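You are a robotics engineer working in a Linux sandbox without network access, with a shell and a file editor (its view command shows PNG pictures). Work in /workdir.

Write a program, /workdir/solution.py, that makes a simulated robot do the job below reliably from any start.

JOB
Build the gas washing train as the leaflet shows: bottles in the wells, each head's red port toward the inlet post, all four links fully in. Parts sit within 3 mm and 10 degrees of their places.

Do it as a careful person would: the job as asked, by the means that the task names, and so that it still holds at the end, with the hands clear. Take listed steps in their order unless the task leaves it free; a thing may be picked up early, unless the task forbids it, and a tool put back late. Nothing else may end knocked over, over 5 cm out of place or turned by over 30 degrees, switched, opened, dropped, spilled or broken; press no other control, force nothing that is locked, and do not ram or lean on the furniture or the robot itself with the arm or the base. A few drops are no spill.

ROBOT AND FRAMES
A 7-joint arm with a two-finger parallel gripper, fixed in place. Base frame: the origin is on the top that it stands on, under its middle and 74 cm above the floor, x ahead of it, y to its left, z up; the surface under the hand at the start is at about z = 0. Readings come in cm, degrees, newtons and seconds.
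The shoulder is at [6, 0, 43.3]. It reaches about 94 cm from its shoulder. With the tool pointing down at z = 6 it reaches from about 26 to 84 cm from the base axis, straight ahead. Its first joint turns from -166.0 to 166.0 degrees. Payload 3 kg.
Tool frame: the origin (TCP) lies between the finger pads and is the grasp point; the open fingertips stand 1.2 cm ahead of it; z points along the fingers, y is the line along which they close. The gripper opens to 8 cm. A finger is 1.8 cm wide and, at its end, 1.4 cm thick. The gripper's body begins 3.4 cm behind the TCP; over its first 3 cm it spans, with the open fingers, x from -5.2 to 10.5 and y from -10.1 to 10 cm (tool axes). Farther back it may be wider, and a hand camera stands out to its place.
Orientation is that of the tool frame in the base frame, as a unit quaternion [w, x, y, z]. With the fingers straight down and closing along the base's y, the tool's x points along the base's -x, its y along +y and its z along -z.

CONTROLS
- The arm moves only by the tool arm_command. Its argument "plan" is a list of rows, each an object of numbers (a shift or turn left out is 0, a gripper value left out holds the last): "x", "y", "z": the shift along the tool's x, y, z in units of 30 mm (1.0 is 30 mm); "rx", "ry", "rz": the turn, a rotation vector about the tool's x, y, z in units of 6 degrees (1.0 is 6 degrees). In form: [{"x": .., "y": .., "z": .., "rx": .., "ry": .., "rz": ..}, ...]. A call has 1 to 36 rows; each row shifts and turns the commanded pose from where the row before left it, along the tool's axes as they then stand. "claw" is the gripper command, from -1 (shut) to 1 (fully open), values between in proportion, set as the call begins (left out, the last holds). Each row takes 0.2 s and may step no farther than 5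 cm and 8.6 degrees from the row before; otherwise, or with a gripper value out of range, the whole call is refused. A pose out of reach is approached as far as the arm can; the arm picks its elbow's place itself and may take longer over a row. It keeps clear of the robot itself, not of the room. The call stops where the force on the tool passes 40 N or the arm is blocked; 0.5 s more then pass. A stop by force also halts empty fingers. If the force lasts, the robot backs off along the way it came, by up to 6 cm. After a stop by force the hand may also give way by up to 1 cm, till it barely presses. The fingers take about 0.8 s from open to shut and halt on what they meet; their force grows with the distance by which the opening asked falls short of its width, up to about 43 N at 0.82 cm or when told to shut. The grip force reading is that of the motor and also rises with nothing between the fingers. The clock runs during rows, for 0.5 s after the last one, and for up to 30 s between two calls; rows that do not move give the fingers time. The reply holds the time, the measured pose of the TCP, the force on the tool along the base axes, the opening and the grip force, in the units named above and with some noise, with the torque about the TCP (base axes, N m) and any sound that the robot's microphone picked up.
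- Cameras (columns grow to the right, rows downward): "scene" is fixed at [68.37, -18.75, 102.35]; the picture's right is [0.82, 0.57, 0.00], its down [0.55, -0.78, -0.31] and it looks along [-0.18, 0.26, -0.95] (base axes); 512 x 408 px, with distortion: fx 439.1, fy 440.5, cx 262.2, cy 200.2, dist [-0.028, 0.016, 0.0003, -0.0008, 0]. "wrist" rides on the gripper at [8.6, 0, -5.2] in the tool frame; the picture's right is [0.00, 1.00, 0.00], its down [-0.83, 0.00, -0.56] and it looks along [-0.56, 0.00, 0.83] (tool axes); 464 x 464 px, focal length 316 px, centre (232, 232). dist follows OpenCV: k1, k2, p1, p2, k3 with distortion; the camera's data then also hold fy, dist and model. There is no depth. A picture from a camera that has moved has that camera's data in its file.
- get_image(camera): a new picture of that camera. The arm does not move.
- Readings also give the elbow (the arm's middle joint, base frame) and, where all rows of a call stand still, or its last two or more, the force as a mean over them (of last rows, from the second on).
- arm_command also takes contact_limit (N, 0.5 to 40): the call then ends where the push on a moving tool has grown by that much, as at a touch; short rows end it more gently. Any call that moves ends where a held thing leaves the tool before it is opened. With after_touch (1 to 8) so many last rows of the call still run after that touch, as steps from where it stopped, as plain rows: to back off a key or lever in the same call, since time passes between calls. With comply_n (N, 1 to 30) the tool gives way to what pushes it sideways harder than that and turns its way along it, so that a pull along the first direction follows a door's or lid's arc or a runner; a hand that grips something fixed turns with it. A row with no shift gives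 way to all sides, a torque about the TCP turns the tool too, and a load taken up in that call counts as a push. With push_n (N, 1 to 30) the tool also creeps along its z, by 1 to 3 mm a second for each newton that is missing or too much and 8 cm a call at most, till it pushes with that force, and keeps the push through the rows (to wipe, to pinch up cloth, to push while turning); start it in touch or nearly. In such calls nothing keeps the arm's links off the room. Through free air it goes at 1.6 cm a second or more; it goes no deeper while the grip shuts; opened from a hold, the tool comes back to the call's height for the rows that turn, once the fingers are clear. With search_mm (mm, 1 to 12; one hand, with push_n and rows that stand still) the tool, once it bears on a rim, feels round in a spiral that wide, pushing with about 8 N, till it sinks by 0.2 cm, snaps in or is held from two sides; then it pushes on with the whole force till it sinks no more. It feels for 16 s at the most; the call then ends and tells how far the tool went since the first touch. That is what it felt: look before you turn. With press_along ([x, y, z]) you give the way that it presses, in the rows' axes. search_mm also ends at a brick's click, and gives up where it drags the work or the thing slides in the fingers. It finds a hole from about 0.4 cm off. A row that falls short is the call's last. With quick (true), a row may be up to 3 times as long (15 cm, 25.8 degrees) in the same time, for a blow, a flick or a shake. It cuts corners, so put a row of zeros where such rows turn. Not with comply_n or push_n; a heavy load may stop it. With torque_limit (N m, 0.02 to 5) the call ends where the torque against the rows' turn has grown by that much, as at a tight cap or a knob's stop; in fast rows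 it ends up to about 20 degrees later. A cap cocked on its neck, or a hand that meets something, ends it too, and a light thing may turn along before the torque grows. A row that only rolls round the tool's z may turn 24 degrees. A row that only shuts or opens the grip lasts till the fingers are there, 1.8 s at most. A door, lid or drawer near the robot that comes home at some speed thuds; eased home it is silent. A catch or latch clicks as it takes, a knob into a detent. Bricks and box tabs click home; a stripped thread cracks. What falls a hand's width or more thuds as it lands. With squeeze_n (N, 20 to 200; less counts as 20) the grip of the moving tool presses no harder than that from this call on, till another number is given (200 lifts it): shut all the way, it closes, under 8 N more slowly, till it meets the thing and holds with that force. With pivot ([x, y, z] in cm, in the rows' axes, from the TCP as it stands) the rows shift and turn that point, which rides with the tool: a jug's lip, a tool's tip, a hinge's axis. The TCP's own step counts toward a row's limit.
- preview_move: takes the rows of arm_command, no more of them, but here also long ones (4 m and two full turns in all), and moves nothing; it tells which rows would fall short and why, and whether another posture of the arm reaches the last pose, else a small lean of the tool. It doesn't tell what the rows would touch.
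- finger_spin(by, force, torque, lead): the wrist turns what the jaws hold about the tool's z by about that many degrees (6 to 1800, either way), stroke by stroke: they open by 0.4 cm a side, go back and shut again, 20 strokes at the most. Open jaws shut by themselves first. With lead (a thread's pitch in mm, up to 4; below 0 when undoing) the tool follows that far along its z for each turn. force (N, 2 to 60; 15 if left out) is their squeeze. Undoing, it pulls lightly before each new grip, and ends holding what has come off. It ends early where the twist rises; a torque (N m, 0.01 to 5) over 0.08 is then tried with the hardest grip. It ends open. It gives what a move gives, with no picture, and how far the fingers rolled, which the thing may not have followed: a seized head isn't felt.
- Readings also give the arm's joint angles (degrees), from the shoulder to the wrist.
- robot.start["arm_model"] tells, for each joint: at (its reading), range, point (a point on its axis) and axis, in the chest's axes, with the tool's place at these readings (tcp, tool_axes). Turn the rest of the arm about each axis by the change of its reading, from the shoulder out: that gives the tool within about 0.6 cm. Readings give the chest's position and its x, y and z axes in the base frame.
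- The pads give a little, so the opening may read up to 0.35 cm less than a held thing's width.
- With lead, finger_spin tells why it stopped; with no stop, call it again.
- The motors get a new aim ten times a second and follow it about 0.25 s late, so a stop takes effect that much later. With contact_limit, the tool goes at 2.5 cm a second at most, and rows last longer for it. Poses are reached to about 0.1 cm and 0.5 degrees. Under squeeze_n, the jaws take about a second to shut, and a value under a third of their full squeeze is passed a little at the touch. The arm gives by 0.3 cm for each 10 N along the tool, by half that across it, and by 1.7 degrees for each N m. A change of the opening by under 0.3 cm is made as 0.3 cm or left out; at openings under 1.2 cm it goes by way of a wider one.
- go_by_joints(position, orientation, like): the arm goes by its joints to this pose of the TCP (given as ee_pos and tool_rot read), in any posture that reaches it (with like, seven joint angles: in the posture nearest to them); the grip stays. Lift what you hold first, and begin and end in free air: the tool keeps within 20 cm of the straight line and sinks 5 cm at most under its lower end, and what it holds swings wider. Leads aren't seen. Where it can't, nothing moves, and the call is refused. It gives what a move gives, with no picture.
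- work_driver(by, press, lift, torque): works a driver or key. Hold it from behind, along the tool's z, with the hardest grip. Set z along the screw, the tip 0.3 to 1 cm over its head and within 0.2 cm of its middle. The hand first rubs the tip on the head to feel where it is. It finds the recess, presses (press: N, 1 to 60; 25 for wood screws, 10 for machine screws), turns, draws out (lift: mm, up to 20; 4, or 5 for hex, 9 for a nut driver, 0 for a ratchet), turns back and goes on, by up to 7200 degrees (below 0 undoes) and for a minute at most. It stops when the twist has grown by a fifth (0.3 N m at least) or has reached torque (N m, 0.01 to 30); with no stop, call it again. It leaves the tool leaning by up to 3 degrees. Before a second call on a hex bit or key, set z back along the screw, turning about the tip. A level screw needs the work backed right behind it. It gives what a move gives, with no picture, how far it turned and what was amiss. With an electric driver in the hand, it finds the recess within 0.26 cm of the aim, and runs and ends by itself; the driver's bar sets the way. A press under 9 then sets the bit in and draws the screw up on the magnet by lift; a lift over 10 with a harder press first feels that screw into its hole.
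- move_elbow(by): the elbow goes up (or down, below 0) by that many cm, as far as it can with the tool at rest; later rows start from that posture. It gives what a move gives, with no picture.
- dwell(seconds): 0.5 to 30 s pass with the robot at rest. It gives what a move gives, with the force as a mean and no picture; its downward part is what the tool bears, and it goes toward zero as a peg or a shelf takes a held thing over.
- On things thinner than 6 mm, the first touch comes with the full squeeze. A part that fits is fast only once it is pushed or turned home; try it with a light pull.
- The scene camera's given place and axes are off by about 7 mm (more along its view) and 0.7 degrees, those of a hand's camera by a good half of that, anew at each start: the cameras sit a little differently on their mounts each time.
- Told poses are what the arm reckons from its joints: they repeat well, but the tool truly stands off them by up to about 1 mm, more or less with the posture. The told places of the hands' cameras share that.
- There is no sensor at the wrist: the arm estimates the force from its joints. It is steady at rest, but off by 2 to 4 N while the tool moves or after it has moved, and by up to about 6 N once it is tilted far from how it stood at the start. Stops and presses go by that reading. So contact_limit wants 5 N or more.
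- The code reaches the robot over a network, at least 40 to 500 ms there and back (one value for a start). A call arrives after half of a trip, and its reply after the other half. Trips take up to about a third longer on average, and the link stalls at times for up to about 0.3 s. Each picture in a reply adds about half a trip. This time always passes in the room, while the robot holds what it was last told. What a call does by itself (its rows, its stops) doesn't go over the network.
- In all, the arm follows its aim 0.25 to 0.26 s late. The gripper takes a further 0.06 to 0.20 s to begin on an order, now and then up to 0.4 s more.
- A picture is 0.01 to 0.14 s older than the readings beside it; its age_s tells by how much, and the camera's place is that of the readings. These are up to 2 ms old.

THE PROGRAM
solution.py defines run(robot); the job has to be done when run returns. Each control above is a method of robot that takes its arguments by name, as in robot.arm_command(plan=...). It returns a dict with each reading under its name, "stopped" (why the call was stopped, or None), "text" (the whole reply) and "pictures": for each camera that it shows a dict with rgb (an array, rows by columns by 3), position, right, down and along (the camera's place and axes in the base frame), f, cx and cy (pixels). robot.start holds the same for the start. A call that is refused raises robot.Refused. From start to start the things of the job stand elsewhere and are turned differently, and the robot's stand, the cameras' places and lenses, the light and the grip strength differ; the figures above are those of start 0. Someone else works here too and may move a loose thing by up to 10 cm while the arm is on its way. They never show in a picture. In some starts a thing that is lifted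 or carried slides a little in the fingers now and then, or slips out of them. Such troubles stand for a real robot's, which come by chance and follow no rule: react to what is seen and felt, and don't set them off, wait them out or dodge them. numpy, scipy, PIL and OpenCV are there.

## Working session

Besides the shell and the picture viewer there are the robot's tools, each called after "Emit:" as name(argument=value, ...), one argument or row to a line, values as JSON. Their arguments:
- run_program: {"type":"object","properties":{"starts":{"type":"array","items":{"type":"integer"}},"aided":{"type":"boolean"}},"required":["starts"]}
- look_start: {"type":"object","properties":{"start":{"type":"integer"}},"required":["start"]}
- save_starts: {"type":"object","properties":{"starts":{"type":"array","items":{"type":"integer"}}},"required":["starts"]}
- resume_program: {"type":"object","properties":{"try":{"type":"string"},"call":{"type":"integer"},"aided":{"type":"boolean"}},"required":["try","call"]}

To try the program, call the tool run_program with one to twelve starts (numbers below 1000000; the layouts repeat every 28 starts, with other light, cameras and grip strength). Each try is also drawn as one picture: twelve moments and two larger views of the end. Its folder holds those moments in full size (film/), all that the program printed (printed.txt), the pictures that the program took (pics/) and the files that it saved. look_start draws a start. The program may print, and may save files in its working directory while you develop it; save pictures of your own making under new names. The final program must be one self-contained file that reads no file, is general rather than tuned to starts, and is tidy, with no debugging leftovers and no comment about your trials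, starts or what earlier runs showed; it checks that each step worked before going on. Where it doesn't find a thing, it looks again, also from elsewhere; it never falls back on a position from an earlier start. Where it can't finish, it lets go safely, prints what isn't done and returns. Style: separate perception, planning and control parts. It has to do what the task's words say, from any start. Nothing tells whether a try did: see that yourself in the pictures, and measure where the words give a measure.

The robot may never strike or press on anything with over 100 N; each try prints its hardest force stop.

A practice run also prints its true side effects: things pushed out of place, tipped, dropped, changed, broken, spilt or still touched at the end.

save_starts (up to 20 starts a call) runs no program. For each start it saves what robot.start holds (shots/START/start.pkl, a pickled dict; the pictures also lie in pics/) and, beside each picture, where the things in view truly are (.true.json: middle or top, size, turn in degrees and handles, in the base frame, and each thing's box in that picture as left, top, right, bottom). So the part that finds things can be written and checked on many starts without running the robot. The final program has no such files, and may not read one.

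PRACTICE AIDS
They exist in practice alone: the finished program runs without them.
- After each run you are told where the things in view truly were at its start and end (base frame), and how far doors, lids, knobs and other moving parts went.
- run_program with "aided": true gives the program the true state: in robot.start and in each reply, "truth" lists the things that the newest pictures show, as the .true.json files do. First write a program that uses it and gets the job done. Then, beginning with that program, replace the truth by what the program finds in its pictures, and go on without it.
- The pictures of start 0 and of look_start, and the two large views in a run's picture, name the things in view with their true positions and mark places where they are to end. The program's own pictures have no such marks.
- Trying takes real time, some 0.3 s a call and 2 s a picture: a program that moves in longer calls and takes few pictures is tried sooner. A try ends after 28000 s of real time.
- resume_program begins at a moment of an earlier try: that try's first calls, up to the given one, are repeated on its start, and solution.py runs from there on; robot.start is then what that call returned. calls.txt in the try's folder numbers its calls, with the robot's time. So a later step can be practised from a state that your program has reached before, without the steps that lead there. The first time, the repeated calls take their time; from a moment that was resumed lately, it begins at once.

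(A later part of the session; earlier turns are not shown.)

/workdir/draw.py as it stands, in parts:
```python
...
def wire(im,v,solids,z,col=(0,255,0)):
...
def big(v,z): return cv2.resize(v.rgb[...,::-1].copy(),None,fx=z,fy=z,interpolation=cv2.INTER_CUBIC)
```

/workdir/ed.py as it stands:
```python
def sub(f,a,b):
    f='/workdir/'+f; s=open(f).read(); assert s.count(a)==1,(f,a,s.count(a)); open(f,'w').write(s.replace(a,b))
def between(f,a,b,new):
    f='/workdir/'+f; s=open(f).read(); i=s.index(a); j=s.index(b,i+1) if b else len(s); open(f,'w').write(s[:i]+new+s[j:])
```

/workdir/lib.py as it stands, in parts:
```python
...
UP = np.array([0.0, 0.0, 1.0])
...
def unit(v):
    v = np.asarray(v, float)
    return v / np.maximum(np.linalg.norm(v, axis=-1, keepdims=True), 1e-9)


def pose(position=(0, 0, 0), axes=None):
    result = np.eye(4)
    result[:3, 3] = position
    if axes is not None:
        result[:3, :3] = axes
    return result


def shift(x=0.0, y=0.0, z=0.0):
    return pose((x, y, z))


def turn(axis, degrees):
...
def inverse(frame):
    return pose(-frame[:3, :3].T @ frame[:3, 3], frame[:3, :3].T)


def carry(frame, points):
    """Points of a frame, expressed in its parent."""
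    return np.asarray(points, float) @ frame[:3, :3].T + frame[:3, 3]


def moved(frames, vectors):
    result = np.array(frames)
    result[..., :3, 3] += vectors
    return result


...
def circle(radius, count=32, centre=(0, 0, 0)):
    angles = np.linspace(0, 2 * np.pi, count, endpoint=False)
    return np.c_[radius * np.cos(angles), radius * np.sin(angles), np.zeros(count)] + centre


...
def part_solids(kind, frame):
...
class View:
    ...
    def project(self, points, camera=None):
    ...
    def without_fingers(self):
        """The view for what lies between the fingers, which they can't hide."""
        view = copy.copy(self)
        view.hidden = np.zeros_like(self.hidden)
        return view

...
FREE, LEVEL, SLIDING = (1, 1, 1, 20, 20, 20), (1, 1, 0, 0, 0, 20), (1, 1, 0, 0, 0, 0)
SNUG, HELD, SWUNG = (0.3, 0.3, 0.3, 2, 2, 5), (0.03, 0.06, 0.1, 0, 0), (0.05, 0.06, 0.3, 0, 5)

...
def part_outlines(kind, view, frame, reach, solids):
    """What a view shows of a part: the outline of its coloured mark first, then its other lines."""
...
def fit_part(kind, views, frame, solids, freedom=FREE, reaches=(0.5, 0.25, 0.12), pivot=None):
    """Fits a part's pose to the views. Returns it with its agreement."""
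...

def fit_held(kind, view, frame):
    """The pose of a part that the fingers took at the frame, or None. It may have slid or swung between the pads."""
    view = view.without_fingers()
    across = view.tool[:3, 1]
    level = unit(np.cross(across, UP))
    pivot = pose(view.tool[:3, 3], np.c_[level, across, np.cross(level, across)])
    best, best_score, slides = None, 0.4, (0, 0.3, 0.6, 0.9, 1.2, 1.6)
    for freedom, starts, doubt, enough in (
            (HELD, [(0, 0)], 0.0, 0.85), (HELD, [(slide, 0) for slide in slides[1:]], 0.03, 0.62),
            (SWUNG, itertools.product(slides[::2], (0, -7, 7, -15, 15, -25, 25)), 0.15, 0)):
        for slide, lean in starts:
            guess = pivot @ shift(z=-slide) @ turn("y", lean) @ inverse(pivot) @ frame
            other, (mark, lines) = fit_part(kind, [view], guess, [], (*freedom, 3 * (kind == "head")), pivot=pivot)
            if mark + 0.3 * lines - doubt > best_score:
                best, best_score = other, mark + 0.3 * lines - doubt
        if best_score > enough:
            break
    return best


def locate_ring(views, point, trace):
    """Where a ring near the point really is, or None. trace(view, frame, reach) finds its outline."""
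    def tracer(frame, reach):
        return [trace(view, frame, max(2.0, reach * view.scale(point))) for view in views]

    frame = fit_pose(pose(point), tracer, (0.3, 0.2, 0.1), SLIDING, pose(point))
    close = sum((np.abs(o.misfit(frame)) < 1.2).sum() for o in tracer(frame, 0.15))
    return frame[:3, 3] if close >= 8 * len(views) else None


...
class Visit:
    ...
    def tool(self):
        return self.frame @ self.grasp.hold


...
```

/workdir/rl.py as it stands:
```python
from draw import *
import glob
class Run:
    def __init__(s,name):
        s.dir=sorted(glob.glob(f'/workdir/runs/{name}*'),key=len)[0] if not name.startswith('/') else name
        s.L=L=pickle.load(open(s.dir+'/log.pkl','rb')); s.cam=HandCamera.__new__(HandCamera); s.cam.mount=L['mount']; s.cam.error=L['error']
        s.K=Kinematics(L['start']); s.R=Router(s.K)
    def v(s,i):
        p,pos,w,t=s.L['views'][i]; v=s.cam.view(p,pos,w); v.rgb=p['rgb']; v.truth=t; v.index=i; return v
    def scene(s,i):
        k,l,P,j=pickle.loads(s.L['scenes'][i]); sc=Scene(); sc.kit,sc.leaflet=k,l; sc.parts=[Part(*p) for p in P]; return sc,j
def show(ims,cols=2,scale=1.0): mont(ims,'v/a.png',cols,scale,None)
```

```bash
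cd /workdir; cat src/a1_model.py src/a2_solids.py src/d1_arm.py; cat build.py; cat t46.py t47.py
```

```text
"""Builds the gas washing train: bottles into the wells, heads onto the bottles, links into the ports.

Lengths are in cm, angles in degrees, poses are 4 x 4 matrices in the base frame.
The file has four parts: the model of the kit, perception, planning and control.
"""
import copy
import functools
import itertools
from dataclasses import dataclass, replace

import cv2
import numpy as np
from scipy.ndimage import correlate1d, map_coordinates
from scipy.optimize import least_squares
from scipy.spatial.transform import Rotation

# ======================================================================================
# Model: frames and the dimensions of the kit
# ======================================================================================

UP = np.array([0.0, 0.0, 1.0])
STAGES = ("bottle", "head", "link")

# Kit frame: on the table under the second well, x along the wells away from the inlet post.
BOARD_TOP, BOARD_MIDDLE, BOARD_HALF = 1.0, (0.0, -3.0), (31.0, 14.5)
BLOCK_TOP, BLOCK_HALF = 5.2, (13.6, 3.3)
POST_X, WELL_X, WELL_FLOOR, WELL_RADIUS = -11.2, (-5.6, 0.0, 5.6, 11.2), 2.2, 1.73
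TRAIN_TOP, PORT_OFFSET, PORT_DEPTH = 12.8, 0.9, 1.2
STRIP_Y, STRIP_TOP, STRIP_HALF = -12.5, 2.15, (14.2, 1.1)
STRIP_HOLES, STRIP_HOLE_RADIUS = (-12.7, -8.9, -5.5, -1.7, 1.7, 5.5, 8.9, 12.7), 0.35
RACK_X, RACK_Y, RACK_TOP, RACK_HALF = 23.5, (-12.3, -6.1, 0.1, 6.3), 9.4, (2.3, 12.2)

# Bottle frame: in the middle of its foot, z toward the mouth.
BOTTLE_RADIUS, BOTTLE_HEIGHT, BAND_RADIUS, BAND_Z, BAND_WIDTH = 1.6, 8.6, 1.62, 7.65, 0.6
# Head frame: in the middle of its top face, z up, the red port toward -x.
HEAD_RADIUS, HEAD_HEIGHT, HEAD_LENGTH, RED_RADIUS, PORT_RADIUS = 1.7, 2.0, 9.0, 0.73, 0.45
PLUG_RADIUS, PLUG_END, TUBE_RADIUS = 1.3, 3.3, 0.25
# Link frame: midway between the tips of its legs, x along the bridge, z toward the blue grip.
LEG_X, LEG_RADIUS, LEG_LENGTH = 1.9, 0.3, 2.9
GRIP_Z, GRIP_HALF, GRIP_ROUNDING = 3.6, np.array([1.06, 0.64, 0.89]), 0.16

# The leaflet leans backward. Its frame: in the middle of its lower edge, y toward its back.
LEAFLET_WIDTH, LEAFLET_LENGTH, LEAFLET_SLOPE, LEAFLET_HEIGHT = 42.0, 29.7, 62.0, 26.5
LEAFLET_PRINTS = ((-15.9, 10.25), (-14.2, 9.65), (-12.5, 8.95), (-10.85, 8.35), (-8.15, 13.6), (-3.15, 11.9),
                  (-1.0, 11.0), (1.15, 10.2), (3.3, 9.4), (10.2, 6.85), (12.6, 6.85), (15.0, 6.85), (17.4, 6.85))


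def unit(v):
    v = np.asarray(v, float)
    return v / np.maximum(np.linalg.norm(v, axis=-1, keepdims=True), 1e-9)


def pose(position=(0, 0, 0), axes=None):
    result = np.eye(4)
    result[:3, 3] = position
    if axes is not None:
        result[:3, :3] = axes
    return result


def shift(x=0.0, y=0.0, z=0.0):
    return pose((x, y, z))


def turn(axis, degrees):
    i, j = {"x": (1, 2), "y": (2, 0), "z": (0, 1)}[axis]
    result = np.eye(4)
    result[i, i] = result[j, j] = np.cos(np.radians(degrees))
    result[j, i] = np.sin(np.radians(degrees))
    result[i, j] = -result[j, i]
    return result


def nudge(six):
    """The pose for a shift and a rotation vector."""
    return pose(six[:3], cv2.Rodrigues(np.radians(np.asarray(six[3:6], float)))[0])


def inverse(frame):
    return pose(-frame[:3, :3].T @ frame[:3, 3], frame[:3, :3].T)


def carry(frame, points):
    """Points of a frame, expressed in its parent."""
    return np.asarray(points, float) @ frame[:3, :3].T + frame[:3, 3]


def moved(frames, vectors):
    result = np.array(frames)
    result[..., :3, 3] += vectors
    return result


def frame_along(position, z):
    """A frame with the given z axis and a level y axis."""
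    z = unit(z)
    y = np.cross(UP, z)
    y = unit(y) if np.linalg.norm(y) > 1e-4 else np.array([0.0, 1.0, 0.0])
    return pose(position, np.c_[np.cross(y, z), y, z])


def angle_between(a, b):
    return np.degrees(np.arccos(np.clip(unit(a) @ unit(b), -1, 1)))


def pose_gap(a, b):
    """Distance and angle between two poses."""
    cosine = (np.trace(a[:3, :3].T @ b[:3, :3]) - 1) / 2
    return np.linalg.norm(a[:3, 3] - b[:3, 3]), np.degrees(np.arccos(np.clip(cosine, -1, 1)))


def heading(vector):
    return np.degrees(np.arctan2(vector[1], vector[0]))


def circle(radius, count=32, centre=(0, 0, 0)):
    angles = np.linspace(0, 2 * np.pi, count, endpoint=False)
    return np.c_[radius * np.cos(angles), radius * np.sin(angles), np.zeros(count)] + centre


@dataclass(eq=False)
class Part:
    kind: str
    pose: np.ndarray
    level: bool = False  # it is known to stand or lie on something level
    seated: bool = False
    moves: int = 0

    @property
    def mark(self):
        """The middle of its coloured feature."""
        return carry(self.pose, [0, 0, {"bottle": BAND_Z, "head": 0.0, "link": GRIP_Z}[self.kind]])

    @property
    def tilt(self):
        return angle_between(self.pose[:3, 2], UP)

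    @property
    def upright(self):
        return self.tilt < 20


class Trouble(Exception):
    """A step did not work out; the scene has to be looked at again."""


@dataclass
class Solid:
    """A box, or a cylinder round its frame's z axis. Upright parts can stand in a holed one."""
    frame: np.ndarray
    half: np.ndarray
    round: bool = False
    holed: bool = False
    floor: bool = False

    def distance(self, points):
        local = np.abs((points - self.frame[:3, 3]) @ self.frame[:3, :3])
        if self.round:
            excess = np.stack([np.hypot(local[..., 0], local[..., 1]), local[..., 2]], -1) - self.half[1:]
        else:
            excess = local - self.half
        return np.linalg.norm(np.maximum(excess, 0), axis=-1) + np.minimum(excess.max(-1), 0)

    def hides(self, eye, points):
        """Which points it hides from the eye."""
        half = self.half * ([0.9, 0.9, 1] if self.round else 1) - 0.08
        start = (eye - self.frame[:3, 3]) @ self.frame[:3, :3]
        way = (points - eye) @ self.frame[:3, :3] + 1e-9
        first, second = (-half - start) / way, (half - start) / way
        enter, leave = np.minimum(first, second).max(-1), np.maximum(first, second).min(-1)
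        return (enter < leave) & (enter > 0) & (enter < 1 - 0.3 / np.linalg.norm(way, axis=-1))

    def surface(self, spacing):
        """Points on its surface."""
        steps = [np.linspace(-h, h, int(np.ceil(2 * h / spacing)) + 1) for h in self.half]
        if self.round:
            count = max(6, int(2 * np.pi * self.half[0] / spacing))
            rings = [circle(self.half[0], count, (0, 0, z)) for z in steps[2]]
            return carry(self.frame, np.concatenate(rings + [[[0, 0, -self.half[2]], [0, 0, self.half[2]]]]))
        grid = np.stack(np.meshgrid(*steps), -1).reshape(-1, 3)
        return carry(self.frame, grid[(np.abs(grid) > self.half - 1e-6).any(1)])


def box(frame, x, y, z, **marks):
    """The box that spans the ranges x, y and z of a frame."""
    spans = np.array([x, y, z], float)
    return Solid(frame @ pose(spans.mean(1)), np.abs(spans[:, 1] - spans[:, 0]) / 2, **marks)


def cylinder(frame, x, y, z, radius, **marks):
    return Solid(frame @ shift(x, y, np.mean(z)), np.array([radius, radius, abs(z[1] - z[0]) / 2]), True, **marks)


def span(middle, half):
    return middle - half, middle + half


def part_solids(kind, frame):
    if kind == "bottle":
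        return [cylinder(frame, 0, 0, (0, BOTTLE_HEIGHT), BOTTLE_RADIUS, holed=True)]
    if kind == "head":
        return [cylinder(frame, 0, 0, (-HEAD_HEIGHT, 0), HEAD_RADIUS, holed=True),
                cylinder(frame, 0, 0, (-PLUG_END, -HEAD_HEIGHT), PLUG_RADIUS),
                cylinder(frame, -PORT_OFFSET, 0, (-HEAD_LENGTH, -PLUG_END), TUBE_RADIUS)]
    legs = [cylinder(frame, x, 0, (0, GRIP_Z), LEG_RADIUS) for x in (-LEG_X, LEG_X)]
    bridge = box(frame, span(0, LEG_X), span(0, LEG_RADIUS), span(GRIP_Z, LEG_RADIUS))
    return legs + [bridge, Solid(frame @ shift(z=GRIP_Z), GRIP_HALF)]


def stand_solids():
    base = np.eye(4)
    return [box(base, (-22, 14.5), (-13.5, 23), (6.3, 10.3)), cylinder(base, 3, 0, (0, 7), 10.0),
            cylinder(base, 5, 0, (10, 24), 8.5), cylinder(base, 6, 0, (24, 50), 8.0),
            cylinder(base, -17, 18, (10, 140), 4.5)]


def kit_solids(kit):
    rack_y = np.mean(RACK_Y)
    sides = [box(kit, span(RACK_X, RACK_HALF[0]), span(rack_y + s * (RACK_HALF[1] - 0.3), 0.3), (1, RACK_TOP))
             for s in (-1, 1)]
    return sides + [
        box(kit, (-200, 200), (-200, 200), (-50, 0), floor=True),
        box(kit, span(BOARD_MIDDLE[0], BOARD_HALF[0]), span(BOARD_MIDDLE[1], BOARD_HALF[1]), (-1, BOARD_TOP),
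            floor=True),
        box(kit, span(0, BLOCK_HALF[0]), span(0, BLOCK_HALF[1]), (0, BLOCK_TOP), holed=True),
        box(kit, span(0, STRIP_HALF[0]), span(STRIP_Y, STRIP_HALF[1]), (0, STRIP_TOP), holed=True),
        box(kit, span(RACK_X, RACK_HALF[0]), span(rack_y, RACK_HALF[1]), (RACK_TOP - 0.9, RACK_TOP), holed=True),
        cylinder(kit, POST_X, 0, (BLOCK_TOP, TRAIN_TOP), HEAD_RADIUS, holed=True),
        box(kit, (POST_X - 3.5, POST_X), span(0, 0.6), (6.3, 8.5))]


def under_rack(kit):
    """The room under the rack, which the hand can't get to from above."""
    return box(kit, span(RACK_X, 0.3), span(np.mean(RACK_Y), RACK_HALF[1]), (0, RACK_TOP))


def room_solids(kit):
    """The walls behind and beside the kit and the shelf over the back of the table, each with a wide margin."""
    return [box(kit, (-200, 200), (46, 200), (-50, 200)), box(kit, (62, 200), (-200, 200), (-50, 200)),
            box(kit, (-200, 200), (18, 200), (64, 200))]


def leaflet_solids(leaflet):
    """The sheet, with the room behind it where its prop stands."""
    sheet = leaflet @ turn("x", LEAFLET_SLOPE)
    return [box(sheet, span(0, LEAFLET_WIDTH / 2 + 0.3), (-8, LEAFLET_LENGTH + 0.5), (-17, 0.1))]


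class Scene:
    """What is known of the table: the kit's frame, the leaflet's frame and the loose parts."""

    def __init__(self):
        self.kit, self.leaflet, self.parts = None, None, []
        self.suspects = []  # points where something unknown was glimpsed

    def of_kind(self, kind, seated=None):
        return [p for p in self.parts if p.kind == kind and seated in (None, p.seated)]

    def fixtures(self):
        if self.kit is None:
            return stand_solids() + [box(np.eye(4), (-200, 200), (-200, 200), (-1, LEAFLET_HEIGHT))]
        solids = stand_solids() + room_solids(self.kit) + kit_solids(self.kit)
        if self.leaflet is None:
            return solids + [box(self.kit, (-35, 40), (16, 60), (0, LEAFLET_HEIGHT))]
        return solids + leaflet_solids(self.leaflet)

    def solids(self, without=()):
        loose = [s for p in self.parts if p not in without for s in part_solids(p.kind, p.pose)]
        return self.fixtures() + loose

    def loose_solids(self, without=()):
        solids = [s for p in self.parts if p not in without and not p.seated for s in part_solids(p.kind, p.pose)]
        return solids + [cylinder(np.eye(4), x, y, (0, BOARD_TOP + BOTTLE_HEIGHT), 4.0) for x, y, _ in self.suspects]

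    def screens(self, without=()):
        """The solids that can hide a part from the camera."""
        return self.solids(without=[*without, *self.of_kind("bottle"), *self.of_kind("link")])

    def seat(self, kind, index):
        """The pose of a part in the finished train."""
        if kind == "bottle":
            return self.kit @ shift(WELL_X[index], 0, WELL_FLOOR)
        if kind == "head":
            return self.kit @ shift(WELL_X[index], 0, TRAIN_TOP)
        return self.kit @ shift(WELL_X[index] - PORT_OFFSET - LEG_X, 0, TRAIN_TOP - PORT_DEPTH)

    def seat_of(self, part):
        """The index of the seat that a part is in, or None."""
        for index in range(4):
            seat = self.seat(part.kind, index)
            if np.linalg.norm(part.mark - Part(part.kind, seat).mark) < 0.6 and part.tilt < 10:
                yaw = angle_between(part.pose[:3, 0], seat[:3, 0])
                if {"bottle": 0, "head": yaw, "link": min(yaw, 180 - yaw)}[part.kind] < 9:
                    return index
        return None

    def open_seats(self, kind):
        return sorted(set(range(4)) - {self.seat_of(part) for part in self.of_kind(kind, seated=True)})

    def seated_at(self, kind, index):
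        return next(part for part in self.of_kind(kind, seated=True) if self.seat_of(part) == index)

    def head_sites(self):
        """Where a head can stand: in the rack, or on a bottle in a well."""
        rack = [self.kit @ shift(RACK_X, y, RACK_TOP + HEAD_HEIGHT) for y in RACK_Y]
        return rack + [self.seat("head", index) for index in range(4)]

    def missing(self):
        return [kind for kind in STAGES if len(self.of_kind(kind)) < 4]

    def is_near(self, point):
        """Whether a point is on or round the board, where a part may be."""
        return (np.abs(carry(inverse(self.kit), point)[:2] - BOARD_MIDDLE) < np.add(BOARD_HALF, 20)).all()

    def finished_train(self):
        return [s for kind in STAGES for index in range(4) for s in part_solids(kind, self.seat(kind, index))]


# ======================================================================================
# Control
# ======================================================================================


class Arm:
    """The robot's commands, in terms of base-frame poses."""

    def __init__(self, robot):
        self.robot = robot
        self.kinematics = Kinematics(robot.start)
        self.router = Router(self.kinematics)
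        self.read(robot.start)
        self.aim, self.shut = self.pose, False

    def read(self, reply):
        w, x, y, z = reply["tool_rot"]
        self.pose = pose(reply["ee_pos"], Rotation.from_quat([x, y, z, w]).as_matrix())
        self.joints = np.array(reply["joint angles"], float)
        self.force = np.array(reply["wrist_force"], float)
        self.width, self.stopped = reply["width"], reply["stopped"]
        return reply

    def swing(self, joints, splits=2):
        """Goes to a posture by the joints; with a load, in short swings. Tells whether the robot accepted them."""
        if np.abs(joints - self.joints)[:6].max() > (45 if self.shut else 90):
            return self.swing((self.joints + joints) / 2, splits) and self.swing(joints, splits)
        target = self.kinematics.forward(joints)[0][0]
        x, y, z, w = Rotation.from_matrix(target[:3, :3]).as_quat().tolist()
        try:
            self.read(self.robot.go_by_joints(position=target[:3, 3].tolist(), orientation=[w, x, y, z],
                                              like=joints.tolist()))
        except self.robot.Refused:
            return splits > 0 and self.swing((self.joints + joints) / 2, splits - 1) and self.swing(joints, splits - 1)
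        self.aim = self.pose if self.stopped else target
        if self.stopped:
            raise Trouble(f"a move was stopped: {self.stopped}")
        return True

    def travel(self, solids, joints, balls):
        """Goes to a posture on a clear way. Tells whether it got there."""
        for refused in range(5):
            stops = next(itertools.islice(self.router.routes(solids, self.joints, joints, balls), refused, None), None)
            if stops is not None and all(self.swing(stop) for stop in stops):
                return True
            if (stops is None or refused == 2) and not self.back_off(solids, balls):
                break
        self.router.shunned.append(joints)
        return False

    def back_off(self, solids, balls):
        """Takes the tool straight toward a roomy place, as far as the way is clear. Tells whether it moved."""
        first = self.aim
        way = (52 - np.linalg.norm(first[:2, 3])) * outward(first) + max(34 - first[2, 3], 0) * UP
        steps = np.array([moved(first, share * way) for share in np.linspace(0, 1, 12)])
        room = tool_clearance(over_loose_parts(solids), steps, balls)
        last = steps[np.cumprod(room > min(room[0] - 0.1, 1.3)).sum() - 1]
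        if pose_gap(first, last)[0] < 3:
            return False
        if not self.line((last, 2.0)):
            raise Trouble(f"a move was stopped: {self.stopped}")
        return True

    def rows(self, first, last, step):
        spin = Rotation.from_matrix(first[:3, :3].T @ last[:3, :3]).as_rotvec(degrees=True)
        way = last[:3, 3] - first[:3, 3]
        count = max(1, int(np.ceil(max(np.linalg.norm(way) / step, np.linalg.norm(spin) / 6))))
        rows = []
        for i in range(count):
            axes = first[:3, :3] @ Rotation.from_rotvec(spin * i / count, degrees=True).as_matrix()
            values = np.r_[axes.T @ way / 3, spin / 6] / count
            rows.append(dict(zip(("x", "y", "z", "rx", "ry", "rz"), values.tolist())))
        return rows

    def line(self, *legs, **options):
        """Moves straight through (pose, cm per row) legs. Tells whether it got to the end."""
        rows, last = [], self.aim
        for target, step in legs:
            rows += self.rows(last, target, step)
            last = target
        for first in range(0, len(rows), 36):
            self.read(self.robot.arm_command(plan=rows[first:first + 36], **options))
            if self.stopped:
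                self.aim = self.pose
                return False
        self.aim = last
        return True

    def feel_for_hole(self):
        """Feels round in a small spiral, pushing down lightly, till the held part sinks in."""
        down = (-self.pose[2, :3]).tolist()
        self.read(self.robot.arm_command(plan=[{}] * 5, push_n=8, search_mm=4, press_along=down))
        self.aim = pose(self.pose[:3, 3], self.aim[:3, :3])

    def claw(self, opening):
        """Sets the opening; 0 grips with the full force."""
        self.shut = opening == 0
        rows = 2 + int(abs(self.width - opening) / 2.5)
        self.read(self.robot.arm_command(plan=[{}] * rows, claw=min(opening, 8.0) / 4 - 1))

    def picture(self, camera):
        return self.robot.get_image(camera=camera)["pictures"][camera]


import glob,sys
files=sorted(glob.glob('/workdir/src/*.py'))
src=''.join(open(f).read() for f in files)
open('/workdir/lib.py','w').write(src)
extra=''.join('\n'+open(f).read() for f in sys.argv[1:])
open('/workdir/solution.py','w').write(src.rstrip('\n')+'\n'+extra)
from rl import *
r=Run('026_start113'); ims=[]
for e in r.L['events']:
    if e[0]=='held' and e[1] in (46,47,51,53):
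        v=r.v(e[1]); im=big(v,1.3); wire(im,v,part_solids('bottle',e[4]),1.3); ims.append(im)
show(ims,2)
from rl import *
import sys
np.set_printoptions(precision=2,suppress=True)
r=Run('026_start113'); ims=[]
e=[e for e in r.L['events'] if e[0]=='held' and e[1]==46][0]
view=r.v(46).without_fingers(); frame=e[3]; kind='bottle'
across = view.tool[:3, 1]; level = unit(np.cross(across, UP)); pivot = pose(view.tool[:3, 3], np.c_[level, across, np.cross(level, across)])
for fr,slide,lean in [(HELD,s,0) for s in (0,.3,.6,.9)]+[(SWUNG,0,l) for l in (0,-7,7,-15,15)]:
    guess = pivot @ shift(z=-slide) @ turn("y", lean) @ inverse(pivot) @ frame
    o,(m,l)=fit_part(kind,[view],guess,[],(*fr,0),pivot=pivot); d=inverse(pivot)@o@inverse(frame)@pivot
    print(slide,lean,'%.2f %.2f'%(m,l),d[:3,3],Rotation.from_matrix(d[:3,:3]).as_rotvec(degrees=True))
    if (fr,slide,lean) in ((HELD,0,0),(HELD,.3,0)):
        v=r.v(46); im=big(v,1.5); wire(im,v,part_solids('bottle',o),1.5)
        for ol in part_outlines(kind,view,o,.25,[]):
            for x in ol.pixels: cv2.circle(im,tuple(np.rint(x*1.5).astype(int)),2,(0,0,255),-1)
            for x in view.project(carry(o,ol.points)): cv2.circle(im,tuple(np.rint(x*1.5).astype(int)),1,(0,255,255),-1)
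        ims.append(im[150:,200:500])
show(ims,2,1.5)
```

```bash
cd /workdir; grep -h "held v" runs/02[0-6]_*/dev.txt | wc -l; for f in runs/02[0-6]_*/dev.txt; do grep "held v" $f | python3 -c "
import sys,re
for l in sys.stdin:
    m=re.search(r'rot \[([^\]]*)\]',l)
    if not m: print('$f'[5:-8],l.strip()[:150]); continue
    r=[float(x) for x in m.group(1).split()]
    if max(abs(x) for x in r)>3.5: print('$f'[5:-8],l.strip()[:170])
"; done | head -60
```

```text
988
020_start28 431.3 #216   held v58 [0.83 0.4 ] d [-0.01 -0.   -0.05] rot [-0.   0.  -4.6] ERR[-0.01 -0.09  0.11] tt0 w 3.29
020_start40 309.2 #209   held v55 [0.83 0.43] d [0.01 0.01 0.3 ] rot [ 0.01 -0.   -5.3 ] ERR[-0.01 -0.    0.12] tt1 w 3.3
020_start44 293.8 #145   held v40 [0.79 0.22] d [-0.01  0.01  0.06] rot [-0.03 -0.    7.08] ERR[ 0.07  0.1  -0.04] tt0 w 3.29
020_start44 300.6 #149   held v41 [0.79 0.38] d [ 0.    0.03 -0.08] rot [ 0.   -0.   -4.84] ERR[-0.01  0.12 -0.03] tt0 w 3.29
020_start47 359.5 #256   held v65 NONE
020_start47 362.9 #259   held v66 NONE
021_start50 262.0 #158   held v43 [0.8  0.19] d [ 0.   -0.04 -0.05] rot [ 0.01 -0.   -5.26] ERR[-0.01 -0.03  0.06] tt0 w 3.34
021_start52 194.3 #104   held v34 [0.7  0.27] d [0.04 0.01 0.07] rot [ 0.    5.36 -0.  ] ERR[ 0.1  -0.07 -0.09] tt1 w 3.07
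021_start52 329.4 #176   held v50 [0.79 0.11] d [ 0.   -0.   -0.06] rot [ 0.01  0.   -4.12] ERR[-0.05 -0.1  -0.02] tt0 w 3.32
026_start113 397.6 #170   held v46 [0.74 0.33] d [ 0.13 -0.02  0.1 ] rot [-0.   11.34 -0.  ]  w 3.08
026_start85 432.4 #219   held v58 [0.73 0.  ] d [-0.41  0.07  0.22] rot [ -0.   -16.63   0.  ]  w 3.12
026_start85 565.0 #312   held v83 [0.83 0.31] d [-0.02 -0.01  0.06] rot [ 0.01 -0.    3.61]  w 3.31
```

```bash
cd /workdir; cat src/b2_fit.py | sed -n 1,100p
```

```text
@dataclass
class Outline:
    """Points of a model's outline, and where a picture shows that outline."""
    view: View
    points: np.ndarray
    normals: np.ndarray
    pixels: np.ndarray
    sought: int

    def misfit(self, frame, camera=None):
        return ((self.view.project(carry(frame, self.points), camera) - self.pixels) * self.normals).sum(1)


def outline_normals(view, frame, points, tangents, outward):
    """The pixels of model points, and the outline's outward normals in the picture."""
    pixels = view.project(carry(frame, points))
    along = unit(view.project(carry(frame, points + 0.01 * tangents)) - pixels)
    normals = np.c_[along[:, 1], -along[:, 0]]
    side = ((view.project(carry(frame, points + 0.01 * outward)) - pixels) * normals).sum(1)
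    return pixels, normals * np.where(side < 0, -1, 1)[:, None]


def trace_outline(view, image, frame, curve, reach, pattern, least, solids=()):
    """Searches across a curve (points, tangents, outward) for a pattern in the image.

    The pattern is "rise" or "fall" (going outward), "step" (either), or a stripe's width in pixels.
    """
    shown = view.sees(carry(frame, curve[0]), solids)
    points = curve[0][shown]
    pixels, normals = outline_normals(view, frame, *(column[shown] for column in curve))
    if isinstance(pattern, str):
        kernel = np.array([-0.5, -0.5, 0, 0.5, 0.5]) * (-1 if pattern == "fall" else 1)
    else:
        inner, outer = 2 * int(max(pattern, 2)) + 1, 4 + int(pattern / 3)
        kernel = np.r_[np.full(outer, -0.5 / outer), np.full(inner, 1 / inner), np.full(outer, -0.5 / outer)]
    steps, rim = int(2 * reach), len(kernel) // 2
    offsets = np.arange(-steps - rim, steps + rim + 1) / 2
    profile = sample(image, pixels[:, None] + normals[:, None] * offsets[None, :, None])
    response, offsets = correlate1d(profile, kernel, axis=1)[:, rim:-rim], offsets[rim:-rim]
    if pattern == "step":
        response = np.abs(response)
    best = (response * (1 - 0.4 * (offsets / reach) ** 2)).argmax(1).clip(1, len(offsets) - 2)
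    before, peak, after = (response[np.arange(len(best)), best + i] for i in (-1, 0, 1))
    fine = offsets[best] + 0.5 * np.clip((after - before) / np.maximum(4 * peak - 2 * (before + after), 1e-6), -1, 1)
    found = peak > least
    return Outline(view, points[found], normals[found], (pixels + normals * fine[:, None])[found], len(points))


def ring(radius, centre=(0, 0, 0), count=24):
    spokes = circle(1.0, count)
    return spokes * radius + centre, np.cross(UP, spokes), spokes


def joined(curves):
    return tuple(np.concatenate(column) for column in zip(*curves))


def flanks(view, frame, radius, heights, x=0.0):
    """The two straight sides of the outline of a cylinder along the frame's z."""
    eye = (carry(inverse(frame), view.eye) - [x, 0, 0]) * [1, 1, 0]
    cosine = min(radius / max(np.linalg.norm(eye), 1e-6), 1.0)
    curves = []
    for side in (-1, 1):
        out = unit(eye) * cosine + side * np.cross(UP, unit(eye)) * np.sqrt(1 - cosine ** 2)
        points = np.outer(heights, UP) + out * radius + [x, 0, 0]
        curves.append((points, np.tile(UP, (len(points), 1)), np.tile(out, (len(points), 1))))
    return joined(curves)


def fit_pose(frame, tracer, reaches, freedom, pivot):
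    """Fits a frame to the outlines that tracer(frame, reach) finds, for each reach in turn.

    freedom: how far the frame is expected to be off along and about the axes of the frame `pivot`.
    """
    back, freedom = inverse(pivot) @ frame, np.asarray(freedom, float)
    free, values = np.flatnonzero(freedom), np.zeros(6)

    def placed(x):
        values[free] = x
        return pivot @ nudge(values) @ back

    def misfit(x):
        candidate = placed(x)
        return np.concatenate([o.misfit(candidate) for o in outlines] + [x / freedom[free]])

    x, outlines = np.zeros(len(free)), []
    for reach in reaches:
        outlines = tracer(frame, reach)
        if sum(len(o.points) for o in outlines) < 8:
            break
        for _ in range(3):
            errors = misfit(x)
            slopes = np.array([(misfit(x + step) - errors) / step.sum() for step in np.diag(freedom[free] * 1e-3)]).T
            weights = 1 / np.sqrt(1 + (errors / max(0.7, reach / 3)) ** 2)
            weights[-len(free):] = 1
            x = x - np.linalg.lstsq(slopes * weights[:, None], errors * weights, rcond=None)[0]
        frame = placed(x)
    return frame
```

```bash
cd /workdir; export OMP_NUM_THREADS=1; python3 t47.py; grep -h "held v" runs/026_*/dev.txt | grep -E "w 3\.(0|1)" | sed -E 's/.*held v[0-9]+ \[([0-9.]+) +([0-9.]+) *\].*/\1 \2/' | sort -n | awk '{printf "%s/%s ", $1,$2}'
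```

```text
0 0 0.37 0.35 [ 0.01  0.03 -0.02] [ 0. -0.  0.]
0.3 0 0.03 0.28 [-0.02  0.02 -0.21] [ 0. -0.  0.]
0.6 0 0.03 0.55 [ 0.01  0.08 -0.65] [ 0. -0.  0.]
0.9 0 0.07 0.65 [-0.01  0.07 -0.67] [ 0. -0.  0.]
0 0 0.33 0.45 [ 0.07  0.04 -0.01] [-0.    0.43  0.  ]
0 -7 0.33 0.48 [0.04 0.03 0.02] [ 0.   -2.85 -0.  ]
0 7 0.60 0.35 [ 0.05  0.06 -0.07] [-0.    5.93  0.  ]
0 -15 0.17 0.27 [0.   0.05 0.06] [ -0.   -12.49   0.  ]
0 15 0.63 0.35 [-0.03  0.01 -0.16] [-0.   10.18  0.  ]
0.55/0.26 0.56/0.22 0.56/0.26 0.56/0.7 0.57/0.57 0.59/0.3 0.67/0.22 0.67/0.3 0.67/0.37 0.68/0.75 0.7/0.44 0.7/0.48 0.72/0.27 0.73/0. 0.73/0. 0.74/0.32 0.74/0.33 0.74/0.33 0.74/0.44 0.75/0.35 0.76/0.46 0.76/0.58 0.76/0.64 0.76/0.65 0.76/0.72 0.77/0.44 0.77/0.48 0.78/0.27 0.78/0.32 0.78/0.41 0.78/0.48 0.78/0.65 0.79/0.27 0.79/0.43 0.79/0.48 0.79/0.5 0.8/0.35 0.8/0.35 0.8/0.64 0.81/0.41 0.81/0.54 0.81/0.63 0.82/0.36 0.82/0.41 0.82/0.48 0.82/0.48 0.82/0.58 0.82/0.62 0.82/0.62 0.83/0.32 0.83/0.35 0.83/0.43 0.83/0.48 0.83/0.5 0.83/0.5 0.83/0.52 0.83/0.54 0.84/0.38 0.84/0.48 0.84/0.55 0.84/0.6 0.84/0.65 0.85/0.31 0.85/0.36 0.85/0.37 0.85/0.37 0.85/0.41 0.85/0.41 0.85/0.44 0.85/0.48 0.85/0.48 0.85/0.5 0.85/0.5 0.85/0.52 0.85/0.56 0.85/0.57 0.85/0.63 0.85/0.63 0.85/0.64 0.86/0.46 0.86/0.5 0.86/0.53 0.86/0.61 0.87/0.3 0.87/0.35 0.87/0.38 0.87/0.38 0.87/0.42 0.87/0.46 0.87/0.5 0.87/0.5 0.87/0.69 0.88/0.33 0.88/0.62 0.89/0.37 0.89/0.37 0.89/0.52 0.89/0.58 0.89/0.67 0.9/0.38 0.9/0.44 0.9/0.56 0.9/0.7 0.91/0.41 0.91/0.41 0.91/0.54 0.91/0.59 0.91/0.67 
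```

View /workdir/v/a.png

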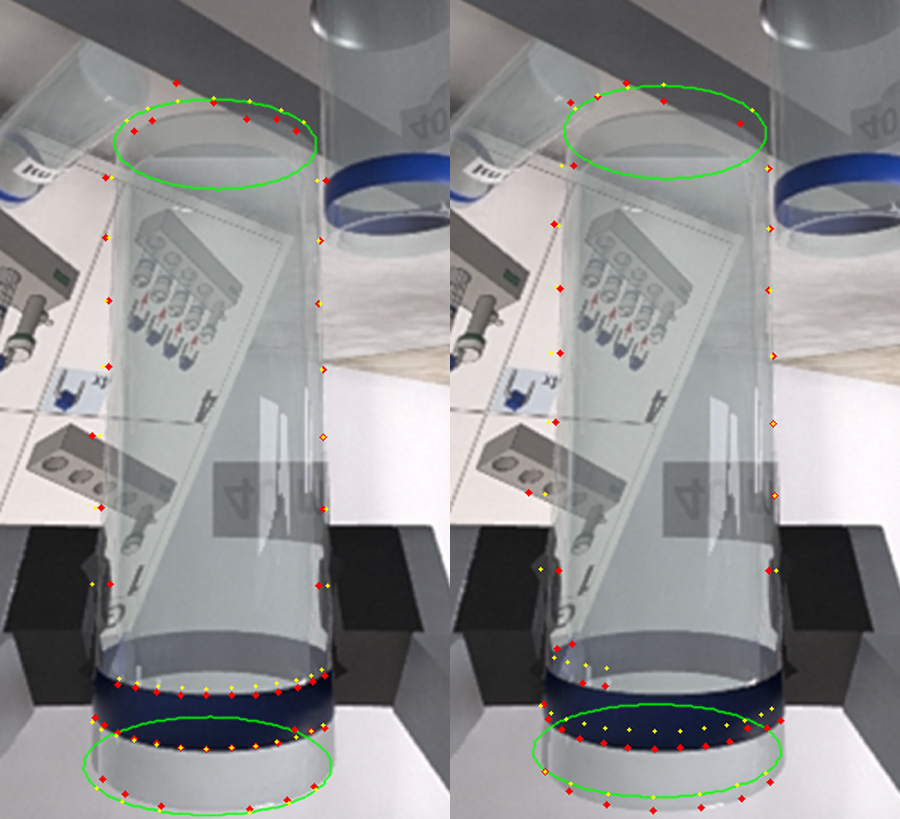

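```bash
cd /workdir; export OMP_NUM_THREADS=1; cat > t48.py <<'E'
from rl import *
import sys
np.set_printoptions(precision=2,suppress=True)
r=Run(sys.argv[1]); i=int(sys.argv[2]); ims=[]
e=[e for e in r.L['events'] if e[0]=='held' and e[1]==i][0]
view=r.v(i).without_fingers(); frame=e[3]; kind=e[2]
across = view.tool[:3, 1]; level = unit(np.cross(across, UP)); pivot = pose(view.tool[:3, 3], np.c_[level, across, np.cross(level, across)])
for fr,slide,lean in [(HELD,s,0) for s in (0,.3,.6,.9)]+[(SWUNG,0,l) for l in (0,-7,7,-15,15)]:
    guess = pivot @ shift(z=-slide) @ turn("y", lean) @ inverse(pivot) @ frame
    o,(m,l)=fit_part(kind,[view],guess,[],(*fr,0),pivot=pivot); d=inverse(pivot)@o@inverse(frame)@pivot
    print(slide,lean,'%.2f %.2f'%(m,l),d[:3,3],Rotation.from_matrix(d[:3,:3]).as_rotvec(degrees=True))
    if (fr,slide,lean) in ((HELD,0,0),(SWUNG,0,-15)):
        v=r.v(i); im=big(v,1.5); wire(im,v,part_solids(kind,o),1.5)
        for ol in part_outlines(kind,view,o,.25,[]):
            for x in ol.pixels: cv2.circle(im,tuple(np.rint(x*1.5).astype(int)),2,(0,0,255),-1)
            for x in view.project(carry(o,ol.points)): cv2.circle(im,tuple(np.rint(x*1.5).astype(int)),1,(0,255,255),-1)
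        ims.append(im[100:,150:550])
show(ims,2,1.2)
E
python3 t48.py 026_start85 58; grep -n -B6 -A22 "held v58" runs/026_start85/dev.txt | cut -c1-170
```

```text
0 0 0.00 0.00 [ 0.  0. -0.] [-0. -0.  0.]
0.3 0 0.00 0.00 [ 0.   0.  -0.3] [-0. -0.  0.]
0.6 0 0.00 0.00 [ 0.   0.  -0.6] [-0. -0.  0.]
0.9 0 0.00 0.00 [ 0.   0.  -0.9] [-0. -0.  0.]
0 0 0.00 0.00 [ 0.  0. -0.] [-0. -0.  0.]
0 -7 0.30 0.00 [ 0.  0. -0.] [ 0. -7.  0.]
0 7 0.44 0.00 [ 0.  0. -0.] [-0.  7.  0.]
0 -15 0.75 0.00 [ 0.07  0.05 -0.26] [  0.   -14.12  -0.  ]
0 15 0.69 0.00 [-0.05  0.03 -0.09] [-0.   13.54  0.  ]
86- 400.9 #202     bottle (-4.49 -15.59 1.00 t0.0 y-7.8) level
87- 400.9 #202     link (32.33 -1.37 0.78 t89.9 y168.4) 
88- 400.9 #202     bottle (-25.42 -9.13 2.56 t90.1 y150.1) 
89- 400.9 #202 MOVE 6 bottle (-25.42 -9.13 2.56 t90.1 y150.1) PARK (-0.00 9.00 1.00 t0.0 y150.0)  w3.2 lean 32/58 cost 1.0 2.0 cpu 7
90- 413.3 #206   confirm v56 bottle  [0.9  0.41] d [0.01 0.01 0.  ] (-25.40 -9.12 2.56 t90.1 y150.1) 
91- 416.9 #208   confirm v57 bottle HIDDEN [0.81 0.  ] d [-0.07  0.05  0.  ] (-25.45 -9.01 2.54 t90.0 y-120.3) 
92: 432.4 #219   held v58 [0.73 0.  ] d [-0.41  0.07  0.22] rot [ -0.   -16.63   0.  ]  w 3.12
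93- 435.4 #221   held v59 [0.73 0.  ] d [ 0.01  0.03 -0.01] rot [-0.  0.  0.]  w 3.12
94- 443.4 #226   confirm v60 bottle HIDDEN [0. 0.] d [0. 0. 0.] (-0.00 9.00 1.00 t0.0 y150.0) 
95- 443.4 #226 MOVE 7 bottle (-0.00 9.00 1.00 t0.0 y150.0) SEAT (-5.60 0.00 2.20 t0.0 y-15.0)  w3.2 lean 0/0 cost 0.3 0.1 cpu 1
96- 449.4 #230   confirm v61 bottle  [0.21 0.  ] d [ 0.07 -0.18  0.  ] (0.07 8.82 1.00 t0.0 y149.2) 
97- 449.4 #230   forget bottle (-0.00 9.00 1.00 t0.0 y150.0)
98- 449.4 #230 TROUBLE a bottle is not where it should be
99- 457.1 #236 STOCK 65 views; missing []
100- 457.1 #236     head (23.48 -12.29 11.40 t0.0 y24.0) level
101- 457.1 #236     head (23.47 -6.09 11.40 t0.0 y-42.2) level
102- 457.1 #236     head (23.47 0.14 11.40 t0.0 y16.8) level
103- 457.1 #236     head (23.48 6.35 11.40 t0.0 y-20.3) level
104- 457.1 #236     link (5.95 -7.55 1.00 t0.0 y89.9) level
105- 457.1 #236     link (11.84 8.88 1.00 t0.0 y29.8) level
106- 457.1 #236     link (-22.00 7.20 1.00 t0.0 y13.7) level
107- 457.1 #236     bottle (-4.49 -15.59 1.00 t0.0 y-7.8) level
108- 457.1 #236     link (32.33 -1.37 0.78 t89.9 y168.4) 
109- 457.1 #236     bottle (1.68 8.25 1.00 t0.0 y-13.8) level
110- 457.1 #236 MOVE 8 bottle (1.68 8.25 1.00 t0.0 y-13.8) SEAT (11.20 0.00 2.20 t0.0 y135.0)  w3.2 lean 0/0 cost 0.1 0.0 cpu 1
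111- 461.4 #239   confirm v65 bottle  [0.85 0.  ] d [0.   0.01 0.  ] (1.68 8.26 1.00 t0.0 y-23.1) 
112- 464.9 #241   confirm v66 bottle  [0.93 0.7 ] d [-0.02  0.01  0.  ] (1.66 8.27 1.00 t0.0 y-19.2) 
113- 475.3 #248   held v67 [0.86 0.46] d [-0.02 -0.01 -0.03] rot [ 0. -0. -0.]  w 3.07
114- 475.3 #248    ring [ 0.04 -0.04  0.  ]
```

View /workdir/v/a.png

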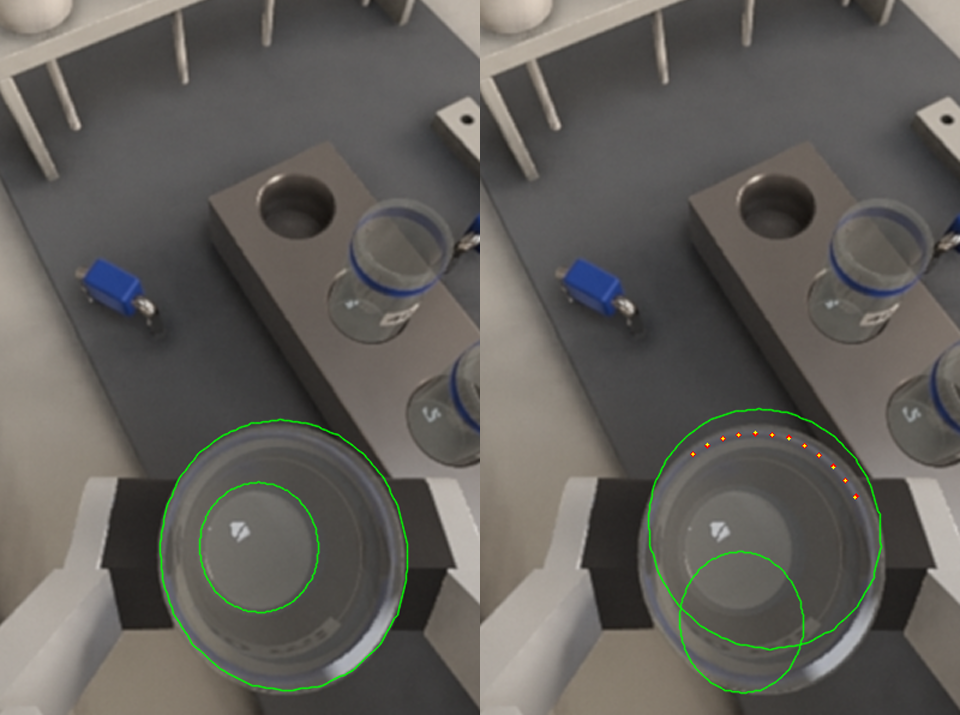

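```bash
cd /workdir; export OMP_NUM_THREADS=1; cp -r src src_v026; python3 - <<'E'
from ed import *
between('src/b3_parts.py','def fit_held(','def locate_ring(','''def fit_held(kind, view, frame):
    """The pose of a part that the fingers took at the frame, or None. It may have slid down between the pads."""
    view = view.without_fingers()
    across = view.tool[:3, 1]
    level = unit(np.cross(across, UP))
    pivot = pose(view.tool[:3, 3], np.c_[level, across, np.cross(level, across)])
    best, best_score = None, 0.4
    for slide in (0, 0.3, 0.6, 0.9, 1.2, 1.6):
        guess = moved(frame, -slide * pivot[:3, 2])
        other, (mark, lines) = fit_part(kind, [view], guess, [], (*HELD, 3 * (kind == "head")), pivot=pivot)
        score = mark + 0.3 * lines - 0.03 * bool(slide)
        if score > best_score:
            best, best_score = other, score
        if best_score > 0.85:
            break
    return best


''')
sub('src/b3_parts.py','SNUG, HELD, SWUNG = (0.3, 0.3, 0.3, 2, 2, 5), (0.03, 0.06, 0.1, 0, 0), (0.05, 0.06, 0.3, 0, 5)','SNUG, HELD = (0.3, 0.3, 0.3, 2, 2, 5), (0.03, 0.06, 0.1, 0, 0)')
E
python3 build.py; sed -n '/^def fit_held/,/^def locate_ring/p' lib.py | tail -5; grep -n -B14 -A25 "met something" runs/026_start91/dev.txt | cut -c1-190
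```

```text
            break
    return best


def locate_ring(views, point, trace):
88- 383.2 #173     head (23.47 -6.13 11.40 t0.0 y-42.2) level
89- 383.2 #173     head (23.48 0.09 11.40 t0.0 y13.4) level
90- 383.2 #173     head (23.49 6.33 11.40 t0.0 y-22.6) level
91- 383.2 #173     link (9.29 -12.41 1.00 t0.0 y-107.3) level
92- 383.2 #173     link (-3.50 -8.82 1.00 t0.0 y138.7) level
93- 383.2 #173     link (-27.64 4.24 1.00 t0.0 y-24.9) level
94- 383.2 #173     link (-11.97 -16.80 1.58 t102.1 y9.0) 
95- 383.2 #173     bottle (-23.59 -6.76 2.63 t90.0 y89.4) 
96- 383.2 #173 MOVE 6 bottle (-23.59 -6.76 2.63 t90.0 y89.4) SEAT (-5.60 -0.00 2.20 t0.0 y-30.0)  w3.2 lean 48/42 cost 1.6 2.8 cpu 2
97- 393.3 #177   confirm v53 bottle  [0.82 0.66] d [0.02 0.01 0.  ] (-23.63 -6.74 2.63 t90.0 y89.8) 
98- 397.6 #179   confirm v54 bottle  [0.88 0.34] d [-0.01  0.03  0.  ] (-23.68 -6.74 2.61 t89.9 y-178.9) 
99- 402.4 #181   stop: stopped in row 6: the force on the tool changed by as much as was aske F [2.5, -0.9, -1.5] w 4.33 at [24.92, -25.92, 3.18]
100- 405.2 #182   stop: stopped in row 8: the force on the tool changed by as much as was aske F [1.2, 0.8, -2.0] w 4.33 at [24.93, -25.95, 3.18]
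101- 405.2 #182   forget bottle (-23.56 -6.76 2.61 t89.9 y179.8)
102: 405.2 #182 TROUBLE the hand met something on its way to the bottle
103- 414.2 #187   POSTURE [-65, -2, -14, 140, 22, 76, 33] got [-59, -2, -20, 140, 21, 76, 34]
104- 421.7 #193   forget bottle (-23.57 -6.73 2.62 t91.1 y89.5)
105- 433.4 #199 STOCK 61 views; missing []
106- 433.4 #199     head (23.48 -12.35 11.40 t0.0 y23.3) level
107- 433.4 #199     head (23.47 -6.13 11.40 t0.0 y-42.2) level
108- 433.4 #199     head (23.48 0.09 11.40 t0.0 y13.4) level
109- 433.4 #199     head (23.49 6.33 11.40 t0.0 y-22.6) level
110- 433.4 #199     link (9.29 -12.41 1.00 t0.0 y-107.3) level
111- 433.4 #199     link (-3.50 -8.82 1.00 t0.0 y138.7) level
112- 433.4 #199     link (-27.64 4.24 1.00 t0.0 y-24.9) level
113- 433.4 #199     link (-11.97 -16.80 1.58 t102.1 y9.0) 
114- 433.4 #199     bottle (-23.61 -6.75 2.59 t90.3 y89.3) 
115- 433.4 #199 MOVE 7 bottle (-23.61 -6.75 2.59 t90.3 y89.3) PARK (-18.00 -7.50 1.00 t0.0 y-90.0)  w3.2 lean 32/58 cost 1.3 1.9 cpu 5
116- 441.1 #200   POSTURE [-85, -1, 23, 161, 50, 42, 29] got [-76, -1, 14, 161, 50, 42, 29]
117- 445.7 #203   confirm v61 bottle  [0.85 0.62] d [-0.04 -0.06  0.  ] (-23.65 -6.83 2.59 t90.3 y89.8) 
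118- 450.0 #205   confirm v62 bottle  [0.87 0.44] d [-0.03  0.    0.  ] (-23.68 -6.79 2.59 t90.1 y178.4) 
119- 460.2 #210   REFUSED [-80, -1, 18, 161, 50, 42, 29] -> [-57, 14, -6, 146, 63, 67, -161] [ 33.56 -25.17  20.27] it found no way there; nothing moved
120- 468.9 #214   held v63 [0.7  0.48] d [-0.02 -0.04 -0.03] rot [0. 0. 0.]  w 3.16
121- 473.0 #216   held v64 [0.57 0.57] d [-0.05  0.    0.  ] rot [-0. -0. -0.]  w 3.16
122- 478.9 #218   stop: stopped in row 12: the force on the tool changed by as much as was ask F [1.2, 1.8, -4.8] w 3.16 at [33.55, -25.23, 7.84]
123- 482.9 #221   confirm v65 bottle  [0.84 0.67] d [0.19 0.1  0.  ] (-17.93 -7.29 1.00 t0.0 y-91.8) 
124- 482.9 #221 MOVE 8 bottle (-17.93 -7.29 1.00 t0.0 y-91.8) SEAT (-5.60 -0.00 2.20 t0.0 y30.0)  w3.2 lean 0/0 cost 0.4 0.6 cpu 1
125- 488.6 #224   confirm v66 bottle  [0.86 0.  ] d [-0.16 -0.13  0.  ] (-17.95 -7.50 1.00 t0.0 y-98.4) 
126- 493.0 #226   confirm v67 bottle  [0.93 0.58] d [-0.04  0.08  0.  ] (-18.04 -7.47 1.00 t0.0 y-98.4) 
127- 508.1 #233   held v68 [0.88 0.62] d [ 0.01 -0.   -0.  ] rot [ 0. -0.  0.]  w 3.08
```

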